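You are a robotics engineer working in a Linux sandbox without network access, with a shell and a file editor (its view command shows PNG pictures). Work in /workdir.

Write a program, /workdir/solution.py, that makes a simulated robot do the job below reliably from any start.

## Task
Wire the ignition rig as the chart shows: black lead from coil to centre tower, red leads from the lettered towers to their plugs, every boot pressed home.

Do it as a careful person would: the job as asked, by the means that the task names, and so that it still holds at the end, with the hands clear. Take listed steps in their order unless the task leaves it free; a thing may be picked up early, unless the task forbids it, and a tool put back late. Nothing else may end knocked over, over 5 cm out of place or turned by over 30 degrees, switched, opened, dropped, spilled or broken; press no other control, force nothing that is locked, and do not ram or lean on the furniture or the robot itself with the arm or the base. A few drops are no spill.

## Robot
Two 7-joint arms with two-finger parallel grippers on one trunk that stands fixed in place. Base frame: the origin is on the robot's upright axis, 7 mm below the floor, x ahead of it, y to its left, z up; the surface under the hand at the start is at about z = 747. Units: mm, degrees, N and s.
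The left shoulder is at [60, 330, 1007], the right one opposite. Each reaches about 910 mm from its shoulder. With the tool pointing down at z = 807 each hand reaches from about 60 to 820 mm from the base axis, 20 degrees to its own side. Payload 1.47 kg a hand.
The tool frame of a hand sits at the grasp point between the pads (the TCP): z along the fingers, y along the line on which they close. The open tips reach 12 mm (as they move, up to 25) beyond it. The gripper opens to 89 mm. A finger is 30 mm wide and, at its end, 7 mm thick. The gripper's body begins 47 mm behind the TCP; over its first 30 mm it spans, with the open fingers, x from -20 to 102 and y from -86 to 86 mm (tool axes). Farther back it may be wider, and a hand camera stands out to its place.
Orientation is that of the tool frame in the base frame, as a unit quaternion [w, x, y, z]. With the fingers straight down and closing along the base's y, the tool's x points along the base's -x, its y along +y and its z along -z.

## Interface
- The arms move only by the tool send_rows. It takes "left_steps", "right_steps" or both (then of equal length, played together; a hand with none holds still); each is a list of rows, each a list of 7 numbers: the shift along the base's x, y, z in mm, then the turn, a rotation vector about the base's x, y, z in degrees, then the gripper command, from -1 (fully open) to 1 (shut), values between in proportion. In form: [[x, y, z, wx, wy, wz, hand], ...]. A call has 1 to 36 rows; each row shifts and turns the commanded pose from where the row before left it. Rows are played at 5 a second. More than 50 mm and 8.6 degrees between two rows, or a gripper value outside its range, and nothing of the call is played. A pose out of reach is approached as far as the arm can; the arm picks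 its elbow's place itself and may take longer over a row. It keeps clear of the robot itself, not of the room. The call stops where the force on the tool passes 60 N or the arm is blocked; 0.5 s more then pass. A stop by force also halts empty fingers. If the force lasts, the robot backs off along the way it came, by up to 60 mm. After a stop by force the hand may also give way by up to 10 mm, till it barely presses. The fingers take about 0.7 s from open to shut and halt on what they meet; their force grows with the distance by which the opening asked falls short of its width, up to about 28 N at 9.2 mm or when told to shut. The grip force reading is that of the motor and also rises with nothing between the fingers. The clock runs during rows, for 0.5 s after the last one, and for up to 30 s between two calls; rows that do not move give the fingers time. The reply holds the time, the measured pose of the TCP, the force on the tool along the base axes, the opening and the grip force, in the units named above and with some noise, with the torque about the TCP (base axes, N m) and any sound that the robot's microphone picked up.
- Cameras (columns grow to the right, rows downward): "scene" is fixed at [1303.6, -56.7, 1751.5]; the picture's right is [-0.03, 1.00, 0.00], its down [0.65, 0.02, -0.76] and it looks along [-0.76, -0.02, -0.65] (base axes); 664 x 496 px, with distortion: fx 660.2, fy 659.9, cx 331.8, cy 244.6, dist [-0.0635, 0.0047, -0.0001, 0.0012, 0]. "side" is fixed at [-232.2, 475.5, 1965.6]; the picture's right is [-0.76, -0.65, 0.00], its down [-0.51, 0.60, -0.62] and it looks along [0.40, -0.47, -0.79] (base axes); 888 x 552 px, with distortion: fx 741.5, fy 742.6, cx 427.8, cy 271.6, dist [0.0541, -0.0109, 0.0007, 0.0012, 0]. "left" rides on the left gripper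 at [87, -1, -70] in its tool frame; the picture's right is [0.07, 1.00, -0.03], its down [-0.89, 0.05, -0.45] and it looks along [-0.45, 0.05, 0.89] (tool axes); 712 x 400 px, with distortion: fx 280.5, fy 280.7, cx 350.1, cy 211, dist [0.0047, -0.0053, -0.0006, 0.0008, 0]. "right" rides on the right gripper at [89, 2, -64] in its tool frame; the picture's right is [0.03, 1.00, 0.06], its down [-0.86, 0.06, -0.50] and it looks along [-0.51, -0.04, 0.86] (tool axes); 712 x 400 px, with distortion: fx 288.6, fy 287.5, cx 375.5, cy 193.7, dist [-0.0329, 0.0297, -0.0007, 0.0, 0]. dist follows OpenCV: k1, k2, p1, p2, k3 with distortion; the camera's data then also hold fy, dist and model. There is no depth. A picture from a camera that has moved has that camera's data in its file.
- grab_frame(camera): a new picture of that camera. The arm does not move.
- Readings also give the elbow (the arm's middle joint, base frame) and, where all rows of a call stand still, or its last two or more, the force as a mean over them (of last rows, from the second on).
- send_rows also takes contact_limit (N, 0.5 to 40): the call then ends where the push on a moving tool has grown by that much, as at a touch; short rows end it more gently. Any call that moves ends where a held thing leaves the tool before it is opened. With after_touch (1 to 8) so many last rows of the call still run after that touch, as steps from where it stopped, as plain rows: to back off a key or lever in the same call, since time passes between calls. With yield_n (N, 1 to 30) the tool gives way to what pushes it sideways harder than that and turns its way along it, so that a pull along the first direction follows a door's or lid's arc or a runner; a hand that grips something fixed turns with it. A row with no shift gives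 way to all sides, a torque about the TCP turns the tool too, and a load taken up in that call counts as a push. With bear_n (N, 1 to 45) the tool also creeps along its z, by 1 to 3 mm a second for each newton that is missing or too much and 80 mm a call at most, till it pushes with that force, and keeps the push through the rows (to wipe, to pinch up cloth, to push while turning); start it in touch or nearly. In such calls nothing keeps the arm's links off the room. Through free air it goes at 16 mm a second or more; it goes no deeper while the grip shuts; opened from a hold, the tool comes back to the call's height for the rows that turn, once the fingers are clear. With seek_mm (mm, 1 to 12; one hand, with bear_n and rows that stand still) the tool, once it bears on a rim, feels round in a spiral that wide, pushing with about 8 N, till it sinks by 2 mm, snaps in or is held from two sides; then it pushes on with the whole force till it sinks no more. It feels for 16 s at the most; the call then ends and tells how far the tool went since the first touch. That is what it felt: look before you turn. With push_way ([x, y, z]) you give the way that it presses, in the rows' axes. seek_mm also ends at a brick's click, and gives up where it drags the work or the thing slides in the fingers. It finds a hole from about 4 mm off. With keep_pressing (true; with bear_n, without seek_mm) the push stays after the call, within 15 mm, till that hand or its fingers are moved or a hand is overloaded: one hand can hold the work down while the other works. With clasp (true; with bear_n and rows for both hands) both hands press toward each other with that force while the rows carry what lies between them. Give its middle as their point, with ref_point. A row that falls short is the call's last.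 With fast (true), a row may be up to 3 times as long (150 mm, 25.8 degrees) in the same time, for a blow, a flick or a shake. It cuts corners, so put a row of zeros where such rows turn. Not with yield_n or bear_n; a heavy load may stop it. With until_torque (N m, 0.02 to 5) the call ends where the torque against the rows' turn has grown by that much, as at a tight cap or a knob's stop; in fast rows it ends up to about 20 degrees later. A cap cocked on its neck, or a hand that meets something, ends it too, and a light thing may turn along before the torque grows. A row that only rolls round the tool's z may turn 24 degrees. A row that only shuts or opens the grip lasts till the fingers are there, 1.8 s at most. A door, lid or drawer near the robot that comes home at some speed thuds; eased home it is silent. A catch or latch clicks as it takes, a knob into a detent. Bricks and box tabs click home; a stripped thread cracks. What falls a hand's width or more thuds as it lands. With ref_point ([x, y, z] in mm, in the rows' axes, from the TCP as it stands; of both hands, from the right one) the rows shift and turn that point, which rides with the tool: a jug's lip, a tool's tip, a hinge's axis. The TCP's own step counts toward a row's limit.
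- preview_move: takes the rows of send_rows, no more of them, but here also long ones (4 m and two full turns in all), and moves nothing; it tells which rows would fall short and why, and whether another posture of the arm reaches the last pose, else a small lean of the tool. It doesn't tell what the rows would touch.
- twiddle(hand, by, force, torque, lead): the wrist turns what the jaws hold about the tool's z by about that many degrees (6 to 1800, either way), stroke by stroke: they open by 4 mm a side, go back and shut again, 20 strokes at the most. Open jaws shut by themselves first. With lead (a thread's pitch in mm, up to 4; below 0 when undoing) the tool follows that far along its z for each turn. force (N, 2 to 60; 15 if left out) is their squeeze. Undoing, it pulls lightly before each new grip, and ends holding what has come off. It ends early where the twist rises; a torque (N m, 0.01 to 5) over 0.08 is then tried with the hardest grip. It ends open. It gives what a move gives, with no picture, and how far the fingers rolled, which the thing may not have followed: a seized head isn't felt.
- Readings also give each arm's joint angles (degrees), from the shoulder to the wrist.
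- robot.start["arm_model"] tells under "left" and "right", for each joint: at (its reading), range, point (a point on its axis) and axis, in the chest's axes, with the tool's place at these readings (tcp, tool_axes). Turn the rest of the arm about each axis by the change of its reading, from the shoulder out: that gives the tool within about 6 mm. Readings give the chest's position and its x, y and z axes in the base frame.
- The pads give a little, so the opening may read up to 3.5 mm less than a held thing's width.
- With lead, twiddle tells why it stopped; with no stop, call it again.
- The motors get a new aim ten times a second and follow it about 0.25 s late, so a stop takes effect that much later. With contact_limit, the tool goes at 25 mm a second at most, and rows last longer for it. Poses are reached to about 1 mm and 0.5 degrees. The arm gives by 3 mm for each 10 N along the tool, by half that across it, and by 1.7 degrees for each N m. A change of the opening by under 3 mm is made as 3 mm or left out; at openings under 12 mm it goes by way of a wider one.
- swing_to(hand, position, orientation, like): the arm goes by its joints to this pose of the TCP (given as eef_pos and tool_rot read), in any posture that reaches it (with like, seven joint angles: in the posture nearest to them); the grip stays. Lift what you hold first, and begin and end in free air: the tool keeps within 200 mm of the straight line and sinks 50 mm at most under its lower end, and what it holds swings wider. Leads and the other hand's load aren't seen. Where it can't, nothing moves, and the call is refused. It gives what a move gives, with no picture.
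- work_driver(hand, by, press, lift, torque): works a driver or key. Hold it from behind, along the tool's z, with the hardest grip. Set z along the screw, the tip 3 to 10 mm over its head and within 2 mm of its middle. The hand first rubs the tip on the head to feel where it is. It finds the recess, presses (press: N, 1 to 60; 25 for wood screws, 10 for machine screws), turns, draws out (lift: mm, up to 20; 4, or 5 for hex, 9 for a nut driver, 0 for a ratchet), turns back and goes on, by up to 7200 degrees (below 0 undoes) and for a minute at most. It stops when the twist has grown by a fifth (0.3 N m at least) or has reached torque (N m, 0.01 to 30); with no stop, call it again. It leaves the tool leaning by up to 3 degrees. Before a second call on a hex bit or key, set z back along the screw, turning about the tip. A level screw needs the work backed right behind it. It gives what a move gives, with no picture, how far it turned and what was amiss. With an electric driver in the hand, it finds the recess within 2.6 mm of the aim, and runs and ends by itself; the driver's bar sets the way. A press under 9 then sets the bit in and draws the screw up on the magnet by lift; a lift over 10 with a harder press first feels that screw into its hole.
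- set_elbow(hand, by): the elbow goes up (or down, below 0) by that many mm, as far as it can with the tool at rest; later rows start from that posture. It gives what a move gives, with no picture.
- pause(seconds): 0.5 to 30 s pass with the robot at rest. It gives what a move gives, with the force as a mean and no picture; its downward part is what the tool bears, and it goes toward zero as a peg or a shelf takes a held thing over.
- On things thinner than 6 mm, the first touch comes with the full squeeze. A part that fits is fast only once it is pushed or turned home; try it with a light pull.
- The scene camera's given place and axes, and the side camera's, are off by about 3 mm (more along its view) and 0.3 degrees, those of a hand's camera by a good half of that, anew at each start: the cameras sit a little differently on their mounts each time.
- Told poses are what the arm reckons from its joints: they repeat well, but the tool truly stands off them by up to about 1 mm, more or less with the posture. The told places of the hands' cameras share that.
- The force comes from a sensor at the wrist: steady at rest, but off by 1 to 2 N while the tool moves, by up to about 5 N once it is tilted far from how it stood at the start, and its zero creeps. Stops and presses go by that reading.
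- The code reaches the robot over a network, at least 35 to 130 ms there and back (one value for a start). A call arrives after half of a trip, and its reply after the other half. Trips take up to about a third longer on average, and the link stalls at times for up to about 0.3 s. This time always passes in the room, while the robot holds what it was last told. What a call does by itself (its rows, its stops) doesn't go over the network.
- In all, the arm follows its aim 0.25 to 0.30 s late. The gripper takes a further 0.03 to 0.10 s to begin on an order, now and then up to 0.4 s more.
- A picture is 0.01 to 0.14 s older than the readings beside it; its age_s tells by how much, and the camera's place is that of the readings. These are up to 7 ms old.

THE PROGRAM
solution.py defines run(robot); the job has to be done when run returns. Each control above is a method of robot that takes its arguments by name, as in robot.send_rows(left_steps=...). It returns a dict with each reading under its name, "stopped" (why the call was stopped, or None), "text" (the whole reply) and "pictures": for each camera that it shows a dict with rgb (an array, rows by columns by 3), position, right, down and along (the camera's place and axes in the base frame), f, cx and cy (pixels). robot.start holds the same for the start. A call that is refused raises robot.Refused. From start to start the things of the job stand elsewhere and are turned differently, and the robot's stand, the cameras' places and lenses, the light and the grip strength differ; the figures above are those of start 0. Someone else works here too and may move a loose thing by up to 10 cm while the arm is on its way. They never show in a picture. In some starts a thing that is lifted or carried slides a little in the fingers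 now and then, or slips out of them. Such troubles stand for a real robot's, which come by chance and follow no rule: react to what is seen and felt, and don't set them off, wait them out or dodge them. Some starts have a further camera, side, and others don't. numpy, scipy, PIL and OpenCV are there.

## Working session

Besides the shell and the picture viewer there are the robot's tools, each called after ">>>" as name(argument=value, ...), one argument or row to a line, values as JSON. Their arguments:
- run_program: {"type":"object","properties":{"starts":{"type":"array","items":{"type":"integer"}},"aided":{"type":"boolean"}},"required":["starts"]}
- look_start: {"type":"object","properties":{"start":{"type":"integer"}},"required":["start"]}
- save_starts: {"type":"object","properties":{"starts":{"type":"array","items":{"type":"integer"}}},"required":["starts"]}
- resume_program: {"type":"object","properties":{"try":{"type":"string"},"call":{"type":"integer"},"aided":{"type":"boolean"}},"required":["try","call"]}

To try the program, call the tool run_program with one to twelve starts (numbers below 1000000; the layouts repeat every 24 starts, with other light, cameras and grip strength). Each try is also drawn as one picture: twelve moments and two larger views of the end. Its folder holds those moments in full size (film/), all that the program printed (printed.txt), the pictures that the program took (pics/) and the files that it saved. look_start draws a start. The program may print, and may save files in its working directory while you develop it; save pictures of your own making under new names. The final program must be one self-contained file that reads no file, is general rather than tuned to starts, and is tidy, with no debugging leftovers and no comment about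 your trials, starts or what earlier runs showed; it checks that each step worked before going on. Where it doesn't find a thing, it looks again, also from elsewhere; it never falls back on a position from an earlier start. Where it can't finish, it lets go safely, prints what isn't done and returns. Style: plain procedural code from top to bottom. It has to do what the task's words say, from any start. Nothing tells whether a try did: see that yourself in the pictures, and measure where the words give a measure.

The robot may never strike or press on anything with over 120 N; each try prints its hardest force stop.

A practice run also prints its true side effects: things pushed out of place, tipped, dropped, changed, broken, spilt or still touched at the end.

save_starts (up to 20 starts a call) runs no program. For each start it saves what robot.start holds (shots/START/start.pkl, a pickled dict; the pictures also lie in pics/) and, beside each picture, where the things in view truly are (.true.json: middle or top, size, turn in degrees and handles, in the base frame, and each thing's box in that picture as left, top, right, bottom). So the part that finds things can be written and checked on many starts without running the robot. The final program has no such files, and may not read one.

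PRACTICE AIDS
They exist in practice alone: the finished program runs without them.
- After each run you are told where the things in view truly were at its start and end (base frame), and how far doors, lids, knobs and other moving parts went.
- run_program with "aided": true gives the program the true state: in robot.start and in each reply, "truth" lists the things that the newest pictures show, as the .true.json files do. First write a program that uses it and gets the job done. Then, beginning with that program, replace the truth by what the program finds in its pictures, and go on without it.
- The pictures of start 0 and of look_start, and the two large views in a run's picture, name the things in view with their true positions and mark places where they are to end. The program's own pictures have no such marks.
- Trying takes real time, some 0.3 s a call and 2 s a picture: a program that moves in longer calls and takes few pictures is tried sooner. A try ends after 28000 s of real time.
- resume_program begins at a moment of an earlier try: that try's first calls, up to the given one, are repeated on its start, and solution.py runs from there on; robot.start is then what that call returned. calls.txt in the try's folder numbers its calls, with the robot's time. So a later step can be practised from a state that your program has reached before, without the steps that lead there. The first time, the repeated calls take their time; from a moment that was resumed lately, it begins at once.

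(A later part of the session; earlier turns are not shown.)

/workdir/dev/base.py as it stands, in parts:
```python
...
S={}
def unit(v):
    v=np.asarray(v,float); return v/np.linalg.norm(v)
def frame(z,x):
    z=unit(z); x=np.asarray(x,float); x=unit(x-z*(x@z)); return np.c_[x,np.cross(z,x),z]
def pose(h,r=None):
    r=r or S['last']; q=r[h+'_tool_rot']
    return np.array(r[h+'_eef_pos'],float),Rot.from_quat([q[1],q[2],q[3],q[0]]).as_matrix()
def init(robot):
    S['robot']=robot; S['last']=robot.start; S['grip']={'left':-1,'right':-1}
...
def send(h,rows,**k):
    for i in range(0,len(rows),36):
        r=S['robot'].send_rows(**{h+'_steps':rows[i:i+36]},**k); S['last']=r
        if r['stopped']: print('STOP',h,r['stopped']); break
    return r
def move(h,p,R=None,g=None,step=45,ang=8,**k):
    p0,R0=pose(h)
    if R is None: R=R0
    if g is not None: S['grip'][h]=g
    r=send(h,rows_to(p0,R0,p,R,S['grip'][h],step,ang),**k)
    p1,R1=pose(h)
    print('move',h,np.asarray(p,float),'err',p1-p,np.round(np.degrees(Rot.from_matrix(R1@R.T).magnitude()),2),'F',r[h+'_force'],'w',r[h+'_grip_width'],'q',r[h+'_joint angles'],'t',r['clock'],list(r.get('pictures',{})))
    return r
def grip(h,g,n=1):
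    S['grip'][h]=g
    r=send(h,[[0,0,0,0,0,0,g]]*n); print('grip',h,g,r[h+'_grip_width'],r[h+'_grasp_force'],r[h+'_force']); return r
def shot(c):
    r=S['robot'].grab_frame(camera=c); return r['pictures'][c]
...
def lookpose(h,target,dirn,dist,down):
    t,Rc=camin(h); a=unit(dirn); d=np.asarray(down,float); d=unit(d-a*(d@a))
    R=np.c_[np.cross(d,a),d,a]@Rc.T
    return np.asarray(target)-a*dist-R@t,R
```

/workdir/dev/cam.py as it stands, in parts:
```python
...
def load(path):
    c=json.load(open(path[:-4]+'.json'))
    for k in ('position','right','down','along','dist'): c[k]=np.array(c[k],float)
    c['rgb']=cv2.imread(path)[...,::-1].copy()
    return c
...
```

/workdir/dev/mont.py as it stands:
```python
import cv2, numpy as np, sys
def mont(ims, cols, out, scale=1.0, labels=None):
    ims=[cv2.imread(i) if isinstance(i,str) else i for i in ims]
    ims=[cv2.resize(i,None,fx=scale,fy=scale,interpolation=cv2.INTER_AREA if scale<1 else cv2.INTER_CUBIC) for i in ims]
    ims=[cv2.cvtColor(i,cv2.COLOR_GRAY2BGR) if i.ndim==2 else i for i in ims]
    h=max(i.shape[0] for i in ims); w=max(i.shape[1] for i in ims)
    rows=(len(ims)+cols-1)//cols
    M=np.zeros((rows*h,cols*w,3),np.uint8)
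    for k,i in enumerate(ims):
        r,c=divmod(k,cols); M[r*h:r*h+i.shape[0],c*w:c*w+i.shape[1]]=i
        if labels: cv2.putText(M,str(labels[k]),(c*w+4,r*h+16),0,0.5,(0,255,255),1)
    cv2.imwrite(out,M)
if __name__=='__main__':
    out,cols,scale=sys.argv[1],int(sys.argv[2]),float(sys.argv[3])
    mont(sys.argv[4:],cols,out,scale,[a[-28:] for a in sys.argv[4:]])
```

View /workdir/v/a.png

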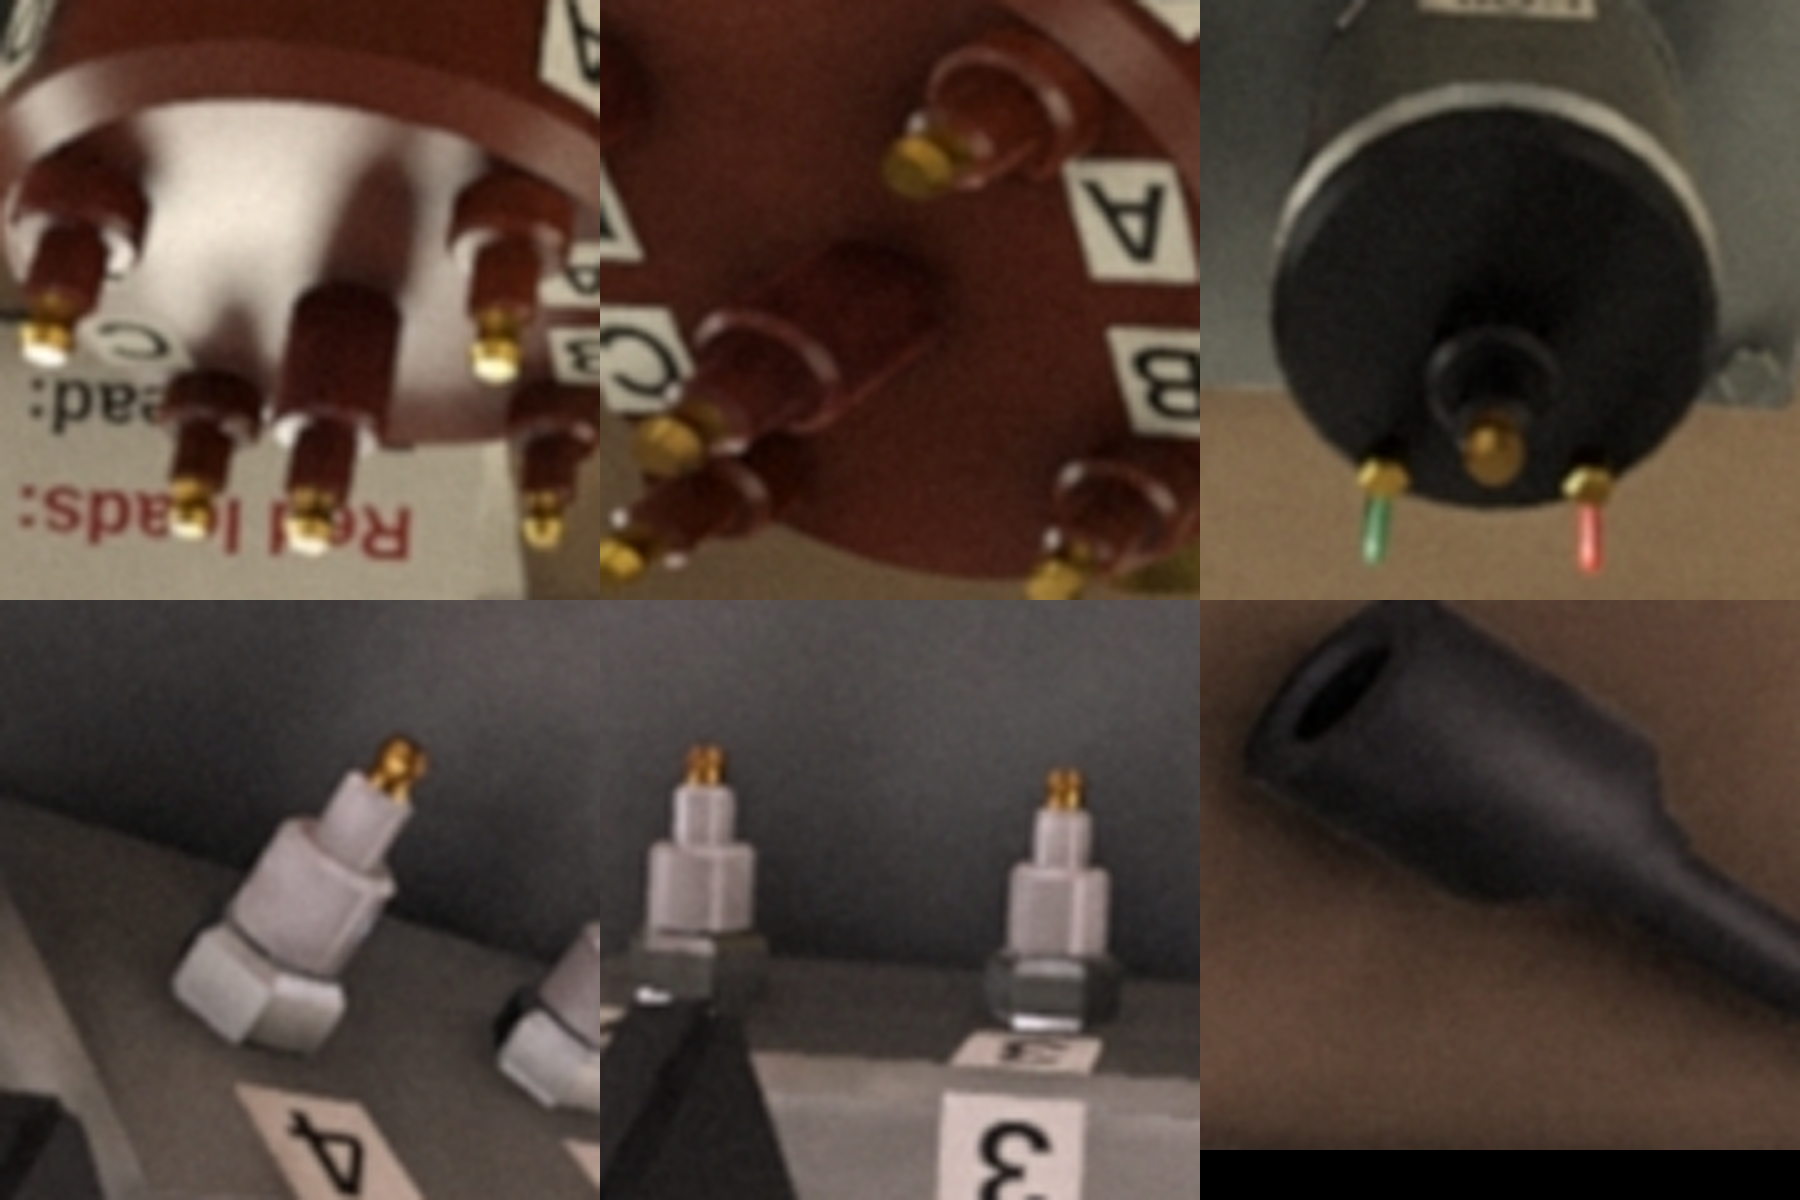

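```bash
cd /workdir; cat >> dev/base.py <<'E'
def skew(a): return np.array([[0,-a[2],a[1]],[a[2],0,-a[0]],[-a[1],a[0],0]])
def fk(h,q):
    st=S['robot'].start if 'arm_model' in S['robot'].start else S['st']
    m=st['arm_model'][h]; R=np.eye(3); t=np.array(st['chest position'],float); P=[];A=[]
    for i in range(7):
        a=unit(m['axis'][i]); p=np.array(m['point'][i]); P.append(R@p+t); A.append(R@a)
        th=np.radians(q[i]-m['at'][i]); k=skew(a); Ri=np.eye(3)+np.sin(th)*k+(1-np.cos(th))*k@k
        t=t+R@(p-Ri@p); R=R@Ri
    return R@np.array(m['tcp'])+t,R@np.array(m['tool_axes']).T,np.array(P),np.array(A)
def ik(h,p,R,q):
    q=np.array(q,float); lo=np.array([-175,-116,-175,-3,-175,-95,-175])+6; hi=np.array([175,118,175,181,175,178,175])-6
    for it in range(150):
        p1,R1,P,A=fk(h,q); e=np.r_[(p-p1)/300,Rot.from_matrix(R@R1.T).as_rotvec()]
        J=np.r_[np.cross(A,p1-P).T/300,A.T]; Ji=J.T@np.linalg.inv(J@J.T+1e-3*np.eye(6))
        g=np.zeros(7); g[2]=-np.radians(q[2])*0.3*(it<120)
        d=Ji@e+(np.eye(7)-Ji@J)@g; d*=min(1,0.25/max(np.abs(d).max(),1e-9))
        q=np.clip(q+np.degrees(d),lo,hi)
    return q,np.linalg.norm(e)
def quat(R):
    q=Rot.from_matrix(R).as_quat(); return [float(q[3]),*map(float,q[:3])]
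def swing(h,p,R,seed=None):
    p=np.asarray(p,float)
    q,e=ik(h,p,R,S['last'][h+'_joint angles'] if seed is None else seed)
    r=S['robot'].swing_to(hand=h,position=list(map(float,p)),orientation=quat(R),like=list(map(float,q))); S['last']=r
    print('swing',h,p,'want',q,round(e,3),'got',r[h+'_joint angles'],pose(h)[0]-p,r['stopped'],r['clock']); return r
def hold(mouth,a,n,al=45,back=21,beyond=7):
    a=unit(a); n=np.asarray(n,float); n=unit(n-a*(n@a)); c,s=np.cos(np.radians(al)),np.sin(np.radians(al))
    R=frame(a*c+n*s,a*s-n*c)
    return np.asarray(mouth)-a*back+n*beyond-R@np.array([-15,0,25.]),R
def az(d): return np.array([np.cos(np.radians(d)),np.sin(np.radians(d)),0])
def extra(r):
    print('   >>',{k:v for k,v in r.items() if not k.startswith(('left_','right_','chest','truth','pictures','text')) and 'joints allow' not in k})
def boots(r): print('   boots',[(t['centre'],t['yaw'],t['tilt']) for t in r.get('truth',[]) if 'boot' in t['name'] and t['centre'][2]>750])
Z=np.array([0,0,1.])
E
cat dev/base.py > solution.py; cat >> solution.py <<'E'
def push(h,a,n,d):
    for i in range(n):
        r=send(h,[[*map(float,a*d),0,0,0,1]]+[[0,0,0,0,0,0,1]]*2); print(i,pose(h)[0],r[h+'_force'],r[h+'_moment'],r[h+'_grip_width'],end=' '); extra(r)
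        if abs(np.array(r[h+'_force'])@a)>38: break
def run(robot):
    init(robot)
    G={}
    for h,c,rear,q7 in (('left',[508,186,743],[509,166,743],90),('right',[508,-98,743],[516,-80,743],90)):
        a=unit(np.subtract(c,rear)); p,R=hold(c+a*22.5,a,-Z); G[h]=p,R
        swing(h,p+[0,(60 if h=='left' else -60),200],R,[0,0,0,110,0,80,q7]); grip(h,0.1)
    for h in G:
        p,R=G[h]
        move(h,p+40*Z,R); shot(h); r=move(h,p,R,contact_limit=5); extra(r); shot(h); grip(h,1); shot(h)
    shot('scene'); shot('side')
E
```

```text
(no output)
```

>>> run_program(
  starts=[2],
  aided=true,
)

```text
start 2: the program crashed; ended at 8 s after 3 calls; force stops 0; side effects: none; picture: runs/004_start2/film.png
truly, at the start (base frame, mm): black ignition lead middle [521.0, 42.0, 739.0]; black lead boot middle [508.0, 186.0, 743.0], turned 0.0 degrees; black lead boot middle [508.0, -98.0, 743.0], turned -23.0 degrees; red ignition lead middle [334.0, -38.0, 739.0]; red lead boot middle [349.0, 217.0, 743.0], turned -5.0 degrees; red lead boot middle [298.0, -290.0, 743.0], turned -13.0 degrees; red ignition lead middle [369.0, -49.0, 739.0]; red lead boot middle [379.0, 205.0, 743.0], turned 1.0 degrees; red lead boot middle [332.0, -301.0, 743.0], turned -6.0 degrees; red ignition lead middle [398.0, -118.0, 739.0]; red lead boot middle [409.0, 138.0, 743.0], turned -3.0 degrees; red lead boot middle [382.0, -373.0, 743.0], turned -3.0 degrees; red ignition lead middle [427.0, -133.0, 739.0]; red lead boot middle [486.0, 112.0, 743.0], turned -26.0 degrees; red lead boot middle [437.0, -383.0, 743.0], turned 20.0 degrees; wiring chart middle [871.0, -241.0, 873.0], turned -98.0 degrees
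truly, at the end (base frame, mm): black ignition lead middle [521.0, 42.0, 739.0]; black lead boot middle [508.0, 186.0, 743.0], turned 0.0 degrees; black lead boot middle [508.0, -98.0, 743.0], turned -23.0 degrees; red ignition lead middle [334.0, -38.0, 739.0]; red lead boot middle [349.0, 217.0, 743.0], turned -5.0 degrees; red lead boot middle [298.0, -290.0, 743.0], turned -13.0 degrees; red ignition lead middle [369.0, -49.0, 739.0]; red lead boot middle [379.0, 205.0, 743.0], turned 1.0 degrees; red lead boot middle [332.0, -301.0, 743.0], turned -6.0 degrees; red ignition lead middle [398.0, -118.0, 739.0]; red lead boot middle [409.0, 138.0, 743.0], turned -3.0 degrees; red lead boot middle [382.0, -373.0, 743.0], turned -3.0 degrees; red ignition lead middle [427.0, -133.0, 739.0]; red lead boot middle [486.0, 112.0, 743.0], turned -26.0 degrees; red lead boot middle [437.0, -383.0, 743.0], turned 20.0 degrees; wiring chart middle [871.0, -241.0, 873.0], turned -98.0 degrees
swing left [508.3 240.4 964.3] want [ 29.9  14.7   0.  104.9 -36.5  89.1 133. ] 0.0 got [32.8, 14.6, -3.2, 105.1, -35.9, 88.6, 132.7] [-0.3 -0.3  0.3] None 6.4
grip left 0.1 40.0 0.1 [-1.7, -0.3, -1.1]
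Traceback (most recent call last):
  File "solution.py", line 90, in run
    swing(h,p+[0,(60 if h=='left' else -60),200],R,[0,0,0,110,0,80,q7]); grip(h,0.1)
    ~~~~~^^^^^^^^^^^^^^^^^^^^^^^^^^^^^^^^^^^^^^^^^^^^^^^^^^^^^^^^^^^^^^
  File "solution.py", line 70, in swing
    r=S['robot'].swing_to(hand=h,position=list(map(float,p)),orientation=quat(R),like=list(map(float,q))); S['last']=r
Refused: it found no way there; nothing moved
```

```bash
cd /workdir; cat >> dev/base.py <<'E'
def push(h,a,n,d,lim=38):
    for i in range(n):
        r=send(h,[[*map(float,a*d),0,0,0,1]]+[[0,0,0,0,0,0,1]]*2); print(i,pose(h)[0],r[h+'_force'],r[h+'_moment'],r[h+'_grip_width'],end=' '); extra(r)
        if abs(np.array(r[h+'_force'])@a)>lim: break
def look(*cams):
    for c in cams: r=S['robot'].grab_frame(camera=c)
    boots(r)
E
cat dev/base.py > solution.py; cat >> solution.py <<'E'
def run(robot):
    init(robot)
    h='left'; c=np.array([508,186,743]); a=unit(c-[509,166,743]); p,R=hold(c+a*22.5,a,-Z)
    swing(h,p+[0,0,200],R,[0,0,0,110,0,80,90]); grip(h,0.1)
    move(h,p+40*Z,R); shot(h); r=move(h,p,R,contact_limit=5); extra(r); shot(h); grip(h,1); look(h,'side','scene')
    move(h,p+100*Z); look(h,'side','scene')
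    move(h,p+200*Z); look(h,'side','scene')
    tip=np.array([626.4,140.4,859.5])
    p,R=hold(tip+10*Z,-Z,az(-70))
    move(h,p+60*Z,R); move(h,p,R)
    pp,RR=lookpose('right',tip,[1,0.5,-0.6],220,[0,0,-1])
    swing('right',pp,RR,[0,0,0,110,0,50,0])
    look(h,'right','side','scene')
    move(h,p-8*Z,R)
    push(h,-Z,22,1.5)
    look(h,'right','side','scene')
E
```

```text
(no output)
```

>>> run_program(
  starts=[2],
  aided=true,
)

```text
start 2: the program ran to its end; ended at 50 s after 52 calls; force stops 0; side effects: ig black lead a is still touched; picture: runs/005_start2/film.png
truly, at the start (base frame, mm): black ignition lead middle [521.0, 42.0, 739.0]; black lead boot middle [508.0, 186.0, 743.0], turned 0.0 degrees; black lead boot middle [508.0, -98.0, 743.0], turned -23.0 degrees; red ignition lead middle [334.0, -38.0, 739.0]; red lead boot middle [349.0, 217.0, 743.0], turned -5.0 degrees; red lead boot middle [298.0, -290.0, 743.0], turned -13.0 degrees; red ignition lead middle [369.0, -49.0, 739.0]; red lead boot middle [379.0, 205.0, 743.0], turned 1.0 degrees; red lead boot middle [332.0, -301.0, 743.0], turned -6.0 degrees; red ignition lead middle [398.0, -118.0, 739.0]; red lead boot middle [409.0, 138.0, 743.0], turned -3.0 degrees; red lead boot middle [382.0, -373.0, 743.0], turned -3.0 degrees; red ignition lead middle [427.0, -133.0, 739.0]; red lead boot middle [486.0, 112.0, 743.0], turned -26.0 degrees; red lead boot middle [437.0, -383.0, 743.0], turned 20.0 degrees; wiring chart middle [871.0, -241.0, 873.0], turned -98.0 degrees
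truly, at the end (base frame, mm): black ignition lead middle [710.0, 150.0, 912.0]; black lead boot middle [629.0, 143.0, 869.0], turned -50.0 degrees; black lead boot middle [828.0, 171.0, 844.0], turned 106.0 degrees; red ignition lead middle [334.0, -38.0, 739.0]; red lead boot middle [349.0, 217.0, 743.0], turned -5.0 degrees; red lead boot middle [298.0, -290.0, 743.0], turned -13.0 degrees; red ignition lead middle [369.0, -49.0, 739.0]; red lead boot middle [379.0, 205.0, 743.0], turned 1.0 degrees; red lead boot middle [332.0, -301.0, 743.0], turned -6.0 degrees; red ignition lead middle [398.0, -118.0, 739.0]; red lead boot middle [409.0, 138.0, 743.0], turned -3.0 degrees; red lead boot middle [382.0, -373.0, 743.0], turned -3.0 degrees; red ignition lead middle [427.0, -133.0, 739.0]; red lead boot middle [486.0, 112.0, 743.0], turned -26.0 degrees; red lead boot middle [437.0, -383.0, 743.0], turned 20.0 degrees
] err [-0.6  0.6  0.3] 0.22 F [1.3, -0.1, 0.1] w 16.5 q [5.6, 18.5, 0.8, 115.6, 65.2, 43.9, 67.5] t 23.8 []
0 [618.8 160.1 888.8] [1.2, -0.1, 0.4] [0.06, 0.17, -0.11] 16.5    >> {'stopped': None, 'clock': 25.0}
1 [619.5 160.3 888. ] [2.9, -0.1, 3.1] [0.02, 0.16, -0.14] 16.5    >> {'stopped': None, 'clock': 26.1}
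2 [619.7 160.5 887.8] [3.3, -0.2, 3.8] [0.01, 0.1, -0.09] 16.5    >> {'stopped': None, 'clock': 27.3}
3 [620.2 161.2 885.4] [3.9, -0.1, 3.4] [0.04, 0.07, -0.06] 16.5    >> {'stopped': None, 'clock': 28.5}
4 [620.4 161.4 884.8] [4.2, 0.4, 4.2] [0.06, 0.07, -0.05] 16.5    >> {'stopped': None, 'clock': 29.7}
5 [620.6 161.2 884.2] [3.4, 0.3, 5.9] [0.04, 0.07, -0.05] 16.5    >> {'stopped': None, 'clock': 30.9}
6 [620.7 161.2 883.9] [3.3, 0.7, 6.5] [-0.01, 0.11, -0.11] 16.5    >> {'stopped': None, 'clock': 32.1}
7 [621.1 161.4 883. ] [2.5, 0.7, 8.9] [-0.01, 0.11, -0.09] 16.5    >> {'stopped': None, 'clock': 33.3}
8 [621.8 161.6 880.4] [4.6, 0.6, 7.0] [-0.03, 0.05, -0.06] 16.5    >> {'stopped': None, 'clock': 34.5}
9 [621.7 161.6 880.4] [3.9, 0.7, 8.2] [-0.04, 0.06, -0.06] 16.5    >> {'stopped': None, 'clock': 35.7}
10 [621.8 161.7 880. ] [2.7, 1.0, 10.8] [-0.06, 0.09, -0.1] 16.5    >> {'stopped': None, 'clock': 36.8}
11 [621.8 161.8 879.6] [1.5, 1.4, 12.3] [-0.11, 0.07, -0.08] 16.5    >> {'stopped': None, 'clock': 38.0}
12 [621.7 161.8 879.3] [0.9, 1.7, 14.0] [-0.14, 0.13, -0.15] 16.5    >> {'stopped': None, 'clock': 39.2}
13 [621.7 161.8 879.1] [0.1, 1.8, 15.4] [-0.17, 0.12, -0.15] 16.5    >> {'stopped': None, 'clock': 40.4}
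14 [621.6 162.  878.7] [-1.5, 2.5, 18.2] [-0.23, 0.11, -0.15] 16.5    >> {'stopped': None, 'clock': 41.6}
15 [621.6 162.  878.4] [-2.3, 2.5, 19.9] [-0.24, 0.12, -0.16] 16.5    >> {'stopped': None, 'clock': 42.8}
16 [621.7 162.  877.9] [-3.0, 2.9, 21.5] [-0.26, 0.15, -0.19] 16.5    >> {'stopped': None, 'clock': 44.0}
17 [621.7 161.9 874.2] [-1.2, 2.3, 17.6] [-0.26, 0.14, -0.17] 16.5    >> {'stopped': None, 'clock': 45.2, 'heard': 'snap'}
18 [621.7 162.  874.2] [-2.6, 2.8, 19.7] [-0.34, 0.12, -0.16] 16.5    >> {'stopped': None, 'clock': 46.4}
19 [621.7 162.  874.1] [-3.2, 3.1, 21.5] [-0.36, 0.15, -0.19] 16.5    >> {'stopped': None, 'clock': 47.6}
20 [621.7 162.1 874. ] [-4.7, 3.6, 24.6] [-0.41, 0.18, -0.24] 16.5    >> {'stopped': None, 'clock': 48.8}
21 [621.7 162.1 874. ] [-5.6, 3.8, 26.1] [-0.43, 0.16, -0.24] 16.5    >> {'stopped': None, 'clock': 50.0}
   boots [([629.0, 143.0, 869.0], -50.0, 1), ([828.0, 171.0, 844.0], 106.0, 55)]
```

```bash
cd /workdir; head -22 runs/005_start2/printed.txt | cut -c1-250; P=runs/005_start2/pics; ls $P/*.png | xargs -n1 basename | tr '\n' ' '; python3 dev/mont.py v/a.png 3 0.75 $(ls $P/*side.png | tail -5) $(ls $P/*scene.png | tail -1);  python3 dev/mont.py v/b.png 2 1 $(ls $P/*left.png | sed -n '2p;4p') $(ls $P/*left.png | tail -2) $(ls $P/*right.png | tail -2)
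```

```text
swing left [508.3 180.4 964.3] want [ 35.6  20.9   0.   95.8 -33.7  94.3 135.5] 0.0 got [37.8, 20.8, -2.7, 96.0, -32.9, 93.7, 134.9] [ 0.1  0.3 -0.3] None 6.4
grip left 0.1 40.0 0.1 [-1.7, -0.3, -1.0]
move left [508.3 180.4 804.3] err [ 0.3 -0.2  0.8] 0.1 F [-1.4, -0.1, -0.4] w 40.0 q [35.2, 34.3, -1.1, 102.4, -34.7, 77.1, 145.5] t 9.0 []
move left [508.3 180.4 764.3] err [-0.3 -0.1 -0.1] 0.1 F [-1.6, -0.3, -1.1] w 40.0 q [35.3, 38.9, -1.5, 102.2, -35.2, 73.2, 147.8] t 11.3 []
   >> {'stopped': None, 'clock': 11.3}
grip left 1 16.5 24.5 [-1.7, -0.3, -0.8]
   boots []
move left [508.3 180.4 864.3] err [-0.1 -0.1  0.4] 0.0 F [-1.6, -0.3, -1.2] w 16.5 q [36.2, 28.1, -1.6, 101.6, -33.7, 82.9, 141.7] t 14.2 []
   boots [([508.0, 186.0, 843.0], 1.0, 89)]
move left [508.3 180.4 964.3] err [-0.2 -0.2  0. ] 0.11 F [-1.5, -0.2, -1.6] w 16.5 q [37.2, 21.0, -1.8, 95.7, -33.2, 94.2, 135.1] t 15.6 []
   boots [([508.0, 186.0, 943.0], 1.0, 89), ([521.0, -15.0, 758.0], -56.0, 32)]
move left [619.1 160.4 957.6] err [ 0.5  0.1 -1.2] 0.25 F [1.1, -0.3, 0.6] w 16.5 q [6.2, 12.4, -0.7, 113.6, 58.4, 48.7, 77.1] t 18.8 []
move left [619.1 160.4 897.6] err [0.9 0.7 0.2] 0.18 F [1.4, 0.3, 0.4] w 16.5 q [5.7, 17.9, 0.6, 115.3, 64.4, 44.4, 68.6] t 19.8 []
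swing right [525.6  83.4 885.4] want [ 55.1  60.8  -2.9 110.9  30.1 -89.   -3.6] 0.006 got [91.8, 41.9, -39.5, 126.7, -140.0, 67.8, -173.5] [ 0.1 -0.1 -0.7] None 22.7
   boots [([627.0, 142.0, 891.0], -50.0, 3), ([830.0, 151.0, 868.0], 97.0, 56)]
move left [619.1 160.4 889.6] err [-0.6  0.6  0.3] 0.22 F [1.3, -0.1, 0.1] w 16.5 q [5.6, 18.5, 0.8, 115.6, 65.2, 43.9, 67.5] t 23.8 []
0 [618.8 160.1 888.8] [1.2, -0.1, 0.4] [0.06, 0.17, -0.11] 16.5    >> {'stopped': None, 'clock': 25.0}
1 [619.5 160.3 888. ] [2.9, -0.1, 3.1] [0.02, 0.16, -0.14] 16.5    >> {'stopped': None, 'clock': 26.1}
2 [619.7 160.5 887.8] [3.3, -0.2, 3.8] [0.01, 0.1, -0.09] 16.5    >> {'stopped': None, 'clock': 27.3}
3 [620.2 161.2 885.4] [3.9, -0.1, 3.4] [0.04, 0.07, -0.06] 16.5    >> {'stopped': None, 'clock': 28.5}
4 [620.4 161.4 884.8] [4.2, 0.4, 4.2] [0.06, 0.07, -0.05] 16.5    >> {'stopped': None, 'clock': 29.7}
5 [620.6 161.2 884.2] [3.4, 0.3, 5.9] [0.04, 0.07, -0.05] 16.5    >> {'stopped': None, 'clock': 30.9}
000_left.png 000_right.png 000_scene.png 000_side.png 005_left.png 007_left.png 010_left.png 011_side.png 012_scene.png 014_left.png 015_side.png 016_scene.png 018_left.png 019_side.png 020_scene.png 025_left.png 026_right.png 027_side.png 028_scene.png 056_left.png 057_right.png 058_side.png 059_scene.png 
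```

View /workdir/v/a.png

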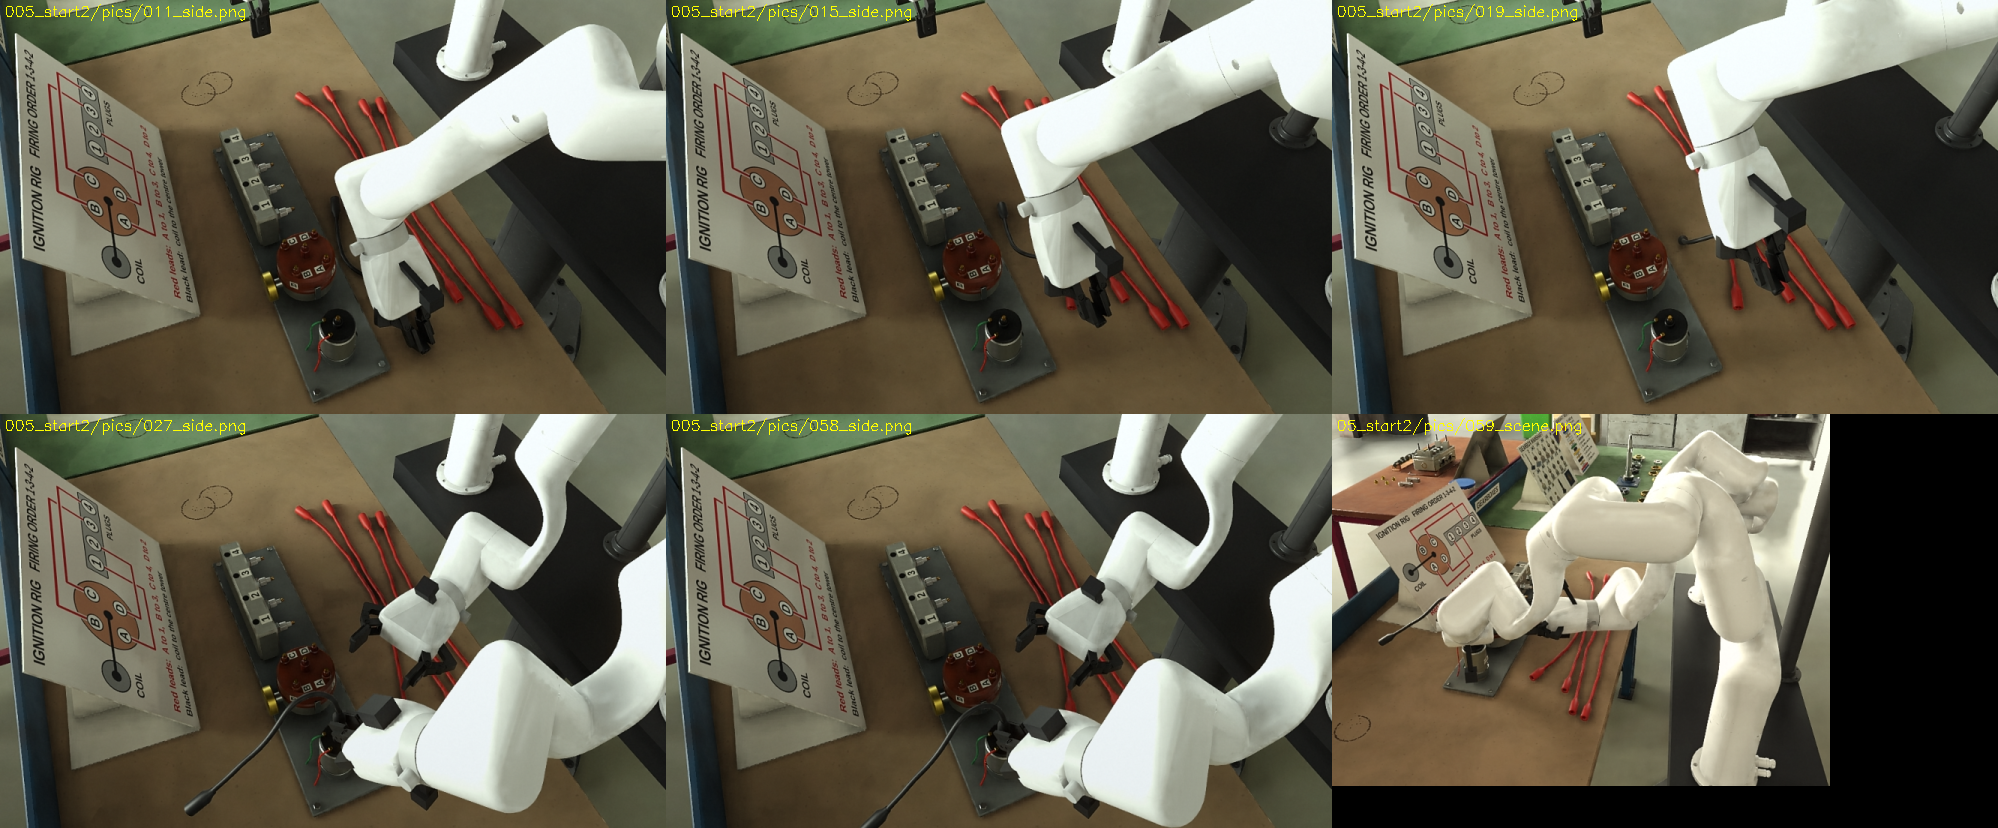

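View /workdir/v/b.png

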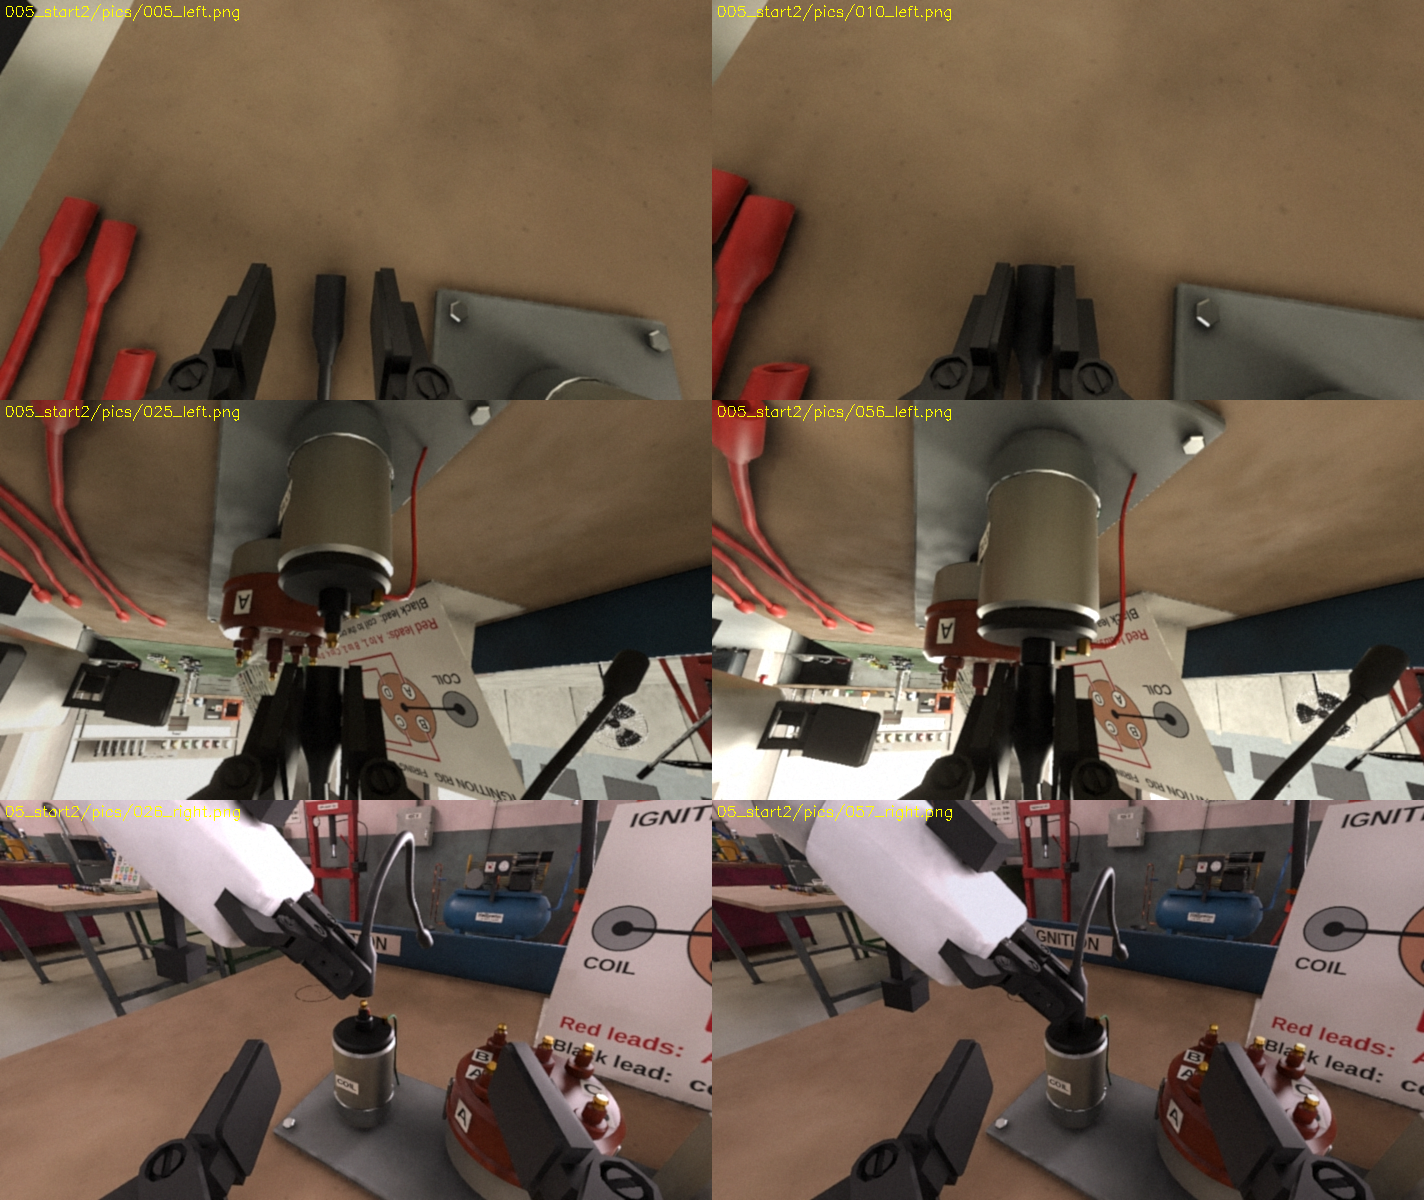

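```bash
cd /workdir; python3 - <<'E'
import pickle,numpy as np
from scipy.spatial.transform import Rotation as Rot
np.set_printoptions(precision=2,suppress=True,linewidth=200)
T=[]
for s in list(range(12))+list(range(13,23)):
    st=pickle.load(open(f'shots/{s}/start.pkl','rb'))
    for h in('left','right'):
        q=st[h+'_tool_rot'];R=Rot.from_quat(q[1:]+q[:1]).as_matrix();c=st['pictures'][h]
        T.append(np.r_[R.T@(c['position']-st[h+'_eef_pos']),R.T@c['along'],c['f'],c['cx'],c['cy'],c['dist'][:2]])
        assert c['model']=='radial'
T=np.array(T);print(T.min(0),T.max(0),T.mean(0),sep='\n')
E
cat dev/base.py > solution.py; cat >> solution.py <<'E'
def run(robot):
    init(robot)
    # hand shape
    swing('left',[420,120,930],frame([0,0,-1],[0,1,0]),[0,0,0,110,0,80,90]); grip('left',0.58)
    pp,RR=lookpose('right',[420,120,1000],[0,1,0],270,[0,0,1])
    swing('right',pp,RR,[0,0,0,110,0,50,-90]); look('right')
    swing('left',[420,120,930],frame([0,0,-1],[1,0,0])); look('right')
    swing('left',[420,50,980],frame([0,0,-1],[1,0,0])); look('right')
    swing('left',[420,50,980],frame([0,0,-1],[0,1,0])); look('right')
    for i in range(4):
        r=send('left',[[0,20,0,0,0,0,0.58]]); print(pose('left')[0]); r=send('left',[[0,0,0,0,0,0,0.58]]); print(pose('left')[0]); r=robot.pause(seconds=2); print(r['left_eef_pos'])
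    swing('left',[400,350,1000],frame([0,0,-1],[1,0,0]))
    h='right'; u=az(-3.53)
    B=[([437,-383,743],[430,-364,743],[586.9,-104,786]),([382,-373,743],[383,-352,743],[583.7,-158.7,785.7]),([332,-301,743],[334,-280,743],[580,-213.7,785.7]),([298,-290,743],[303,-270,743],[577,-269,785.7])]
    for k,(c,rear,tip) in enumerate(B):
        c=np.array(c); a=unit(c-rear); p,R=hold(c+a*22.5,a,-Z,90,32)
        swing(h,p+[0,0,150],R,[0,0,0,110,0,80,90]); grip(h,0.3)
        move(h,p+30*Z,R); r=move(h,p,R,contact_limit=5); extra(r); grip(h,1); look(h)
        move(h,p+60*Z)
        p,R=hold(tip-8*u,u,-Z,90,32)
        move(h,p-u*40+20*Z,R); move(h,p,R); look(h,'side')
        r=send(h,[[0,0,0,0,0,0,1]]*5,bear_n=35,seek_mm=5,push_way=list(map(float,u))); extra(r); print(pose(h)[0]-p,r[h+'_force'],r[h+'_moment'],r[h+'_grip_width']); look(h)
        if k==0:
            push(h,-u,26,2); look(h)
            move(h,p,R)
            r=send(h,[[0,0,0,0,0,0,1]]*15,bear_n=35,push_way=list(map(float,u))); extra(r); print(pose(h)[0]-p,r[h+'_force'],r[h+'_moment'],r[h+'_grip_width']); look(h)
        grip(h,0.3); move(h,pose(h)[0]+120*Z); look('side')
    move(h,[400,-400,1000]); look('side','scene')
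E
```

```text
[ 83.8   -4.6  -70.9   -0.59  -0.07   0.81 227.4  336.7  188.    -0.06  -0.02]
[ 95.2    5.4  -63.9   -0.44   0.07   0.9  313.6  377.4  212.     0.02   0.04]
[ 89.23   0.53 -67.1   -0.51  -0.     0.86 269.05 355.63 199.37  -0.03   0.01]
```

>>> run_program(
  starts=[2],
  aided=true,
)

```text
start 2: the program ran to its end; ended at 172 s after 120 calls; force stops 0; side effects: none; picture: runs/006_start2/film.png
truly, at the start (base frame, mm): black ignition lead middle [521.0, 42.0, 739.0]; black lead boot middle [508.0, 186.0, 743.0], turned 0.0 degrees; black lead boot middle [508.0, -98.0, 743.0], turned -23.0 degrees; red ignition lead middle [334.0, -38.0, 739.0]; red lead boot middle [349.0, 217.0, 743.0], turned -5.0 degrees; red lead boot middle [298.0, -290.0, 743.0], turned -13.0 degrees; red ignition lead middle [369.0, -49.0, 739.0]; red lead boot middle [379.0, 205.0, 743.0], turned 1.0 degrees; red lead boot middle [332.0, -301.0, 743.0], turned -6.0 degrees; red ignition lead middle [398.0, -118.0, 739.0]; red lead boot middle [409.0, 138.0, 743.0], turned -3.0 degrees; red lead boot middle [382.0, -373.0, 743.0], turned -3.0 degrees; red ignition lead middle [427.0, -133.0, 739.0]; red lead boot middle [486.0, 112.0, 743.0], turned -26.0 degrees; red lead boot middle [437.0, -383.0, 743.0], turned 20.0 degrees; wiring chart middle [871.0, -241.0, 873.0], turned -98.0 degrees
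truly, at the end (base frame, mm): black ignition lead middle [523.0, 44.0, 740.0]; black lead boot middle [524.0, 189.0, 743.0], turned -7.0 degrees; black lead boot middle [508.0, -98.0, 743.0], turned -21.0 degrees; red ignition lead middle [402.0, -111.0, 754.0]; red lead boot middle [323.0, 124.0, 743.0], turned 8.0 degrees; red lead boot middle [568.0, -268.0, 786.0], turned 76.0 degrees; red ignition lead middle [413.0, -54.0, 753.0]; red lead boot middle [363.0, 185.0, 743.0], turned -3.0 degrees; red lead boot middle [572.0, -213.0, 786.0], turned 78.0 degrees; red ignition lead middle [417.0, -13.0, 754.0]; red lead boot middle [397.0, 223.0, 743.0], turned -11.0 degrees; red lead boot middle [575.0, -159.0, 786.0], turned 80.0 degrees; red ignition lead middle [436.0, 60.0, 754.0]; red lead boot middle [419.0, 301.0, 748.0], turned -22.0 degrees; red lead boot middle [579.0, -104.0, 785.0], turned 84.0 degrees
5, 111.2] [-0.2  0.1 -0.4] None 149.8
grip right 0.3 30.4 0.1 [-0.1, -0.2, 0.2]
move right [ 296.7 -295.3  791. ] err [ 0.  -0.3 -0.1] 0.37 F [-0.2, -0.3, 0.3] w 30.4 q [5.7, -24.8, 3.6, 174.5, 2.5, 30.5, 110.9] t 151.8 []
move right [ 296.7 -295.3  761. ] err [0.6 0.4 0.8] 0.48 F [-0.2, -0.3, 0.4] w 30.4 q [5.9, -15.6, 3.4, 175.5, 3.4, 19.8, 110.0] t 154.3 []
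   >> {'stopped': None, 'clock': 154.3}
grip right 1 15.9 25.0 [-0.3, -0.2, 0.4]
   boots [([572.0, -213.0, 786.0], 78.0, 87), ([575.0, -159.0, 786.0], 80.0, 87), ([579.0, -104.0, 785.0], 84.0, 89)]
move right [ 296.7 -295.3  821. ] err [-0.2  0.5  0. ] 0.16 F [0.0, -0.2, -0.1] w 15.9 q [6.9, -33.4, 1.8, 173.5, 1.9, 39.5, 111.0] t 156.4 []
move right [ 512.1 -265.   823.7] err [ 0.6 -0.3 -0.1] 0.12 F [-0.2, -0.1, 0.1] w 16.5 q [13.9, 10.4, -5.8, 130.2, 1.7, 39.6, 10.4] t 159.6 []
move right [ 552.  -267.5  803.7] err [-0.2 -0.3  0.5] 0.29 F [0.1, 0.1, 0.5] w 16.5 q [12.8, 18.7, -5.7, 122.4, 3.0, 38.8, 8.7] t 160.4 []
   boots [([547.0, -267.0, 784.0], 87.0, 90), ([572.0, -213.0, 786.0], 78.0, 87), ([575.0, -159.0, 786.0], 80.0, 87), ([579.0, -104.0, 785.0], 84.0, 89)]
STOP right stopped in row 5 (right hand): it sank and bears again, or is held from two sides; the commanded pose is now the measured one
   >> {'stopped': 'stopped in row 5 (right hand): it sank and bears again, or is held from two sides; the commanded pose is now the measured one', 'clock': 167.5, 'the right tool went since the first touch': [10.3, -1.2, 2.0], 'heard': 'snap', 'stopped in row 5 (right hand)': 'it sank and bears again, or is held from two sides; the commanded pose is now the measured one'}
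[22.6 -1.7  1.3] [-3.7, 0.1, 1.9] [0.0, -0.07, -0.05] 16.5
   boots [([568.0, -268.0, 786.0], 74.0, 85), ([572.0, -213.0, 786.0], 78.0, 87), ([575.0, -159.0, 786.0], 80.0, 87), ([579.0, -104.0, 785.0], 84.0, 89)]
grip right 0.3 30.7 0.1 [-0.3, -0.3, 0.4]
move right [ 575.5 -269.2  923.8] err [-1.3 -0.1 -0.3] 0.11 F [0.0, -0.2, -0.1] w 30.4 q [11.3, 15.4, -5.4, 103.8, 2.4, 66.2, 8.3] t 169.8 []
   boots [([568.0, -268.0, 786.0], 76.0, 86), ([572.0, -213.0, 786.0], 78.0, 87), ([575.0, -159.0, 786.0], 80.0, 87), ([579.0, -104.0, 785.0], 84.0, 89)]
move right [ 400. -400. 1000.] err [ 0.1 -0.5  0.4] 0.26 F [0.1, -0.1, 0.0] w 30.4 q [3.1, -21.2, -12.5, 131.0, -5.1, 75.0, -3.6] t 171.7 []
   boots [([568.0, -268.0, 786.0], 76.0, 86), ([572.0, -213.0, 786.0], 78.0, 87), ([575.0, -159.0, 786.0], 80.0, 87), ([579.0, -104.0, 785.0], 84.0, 89)]
```

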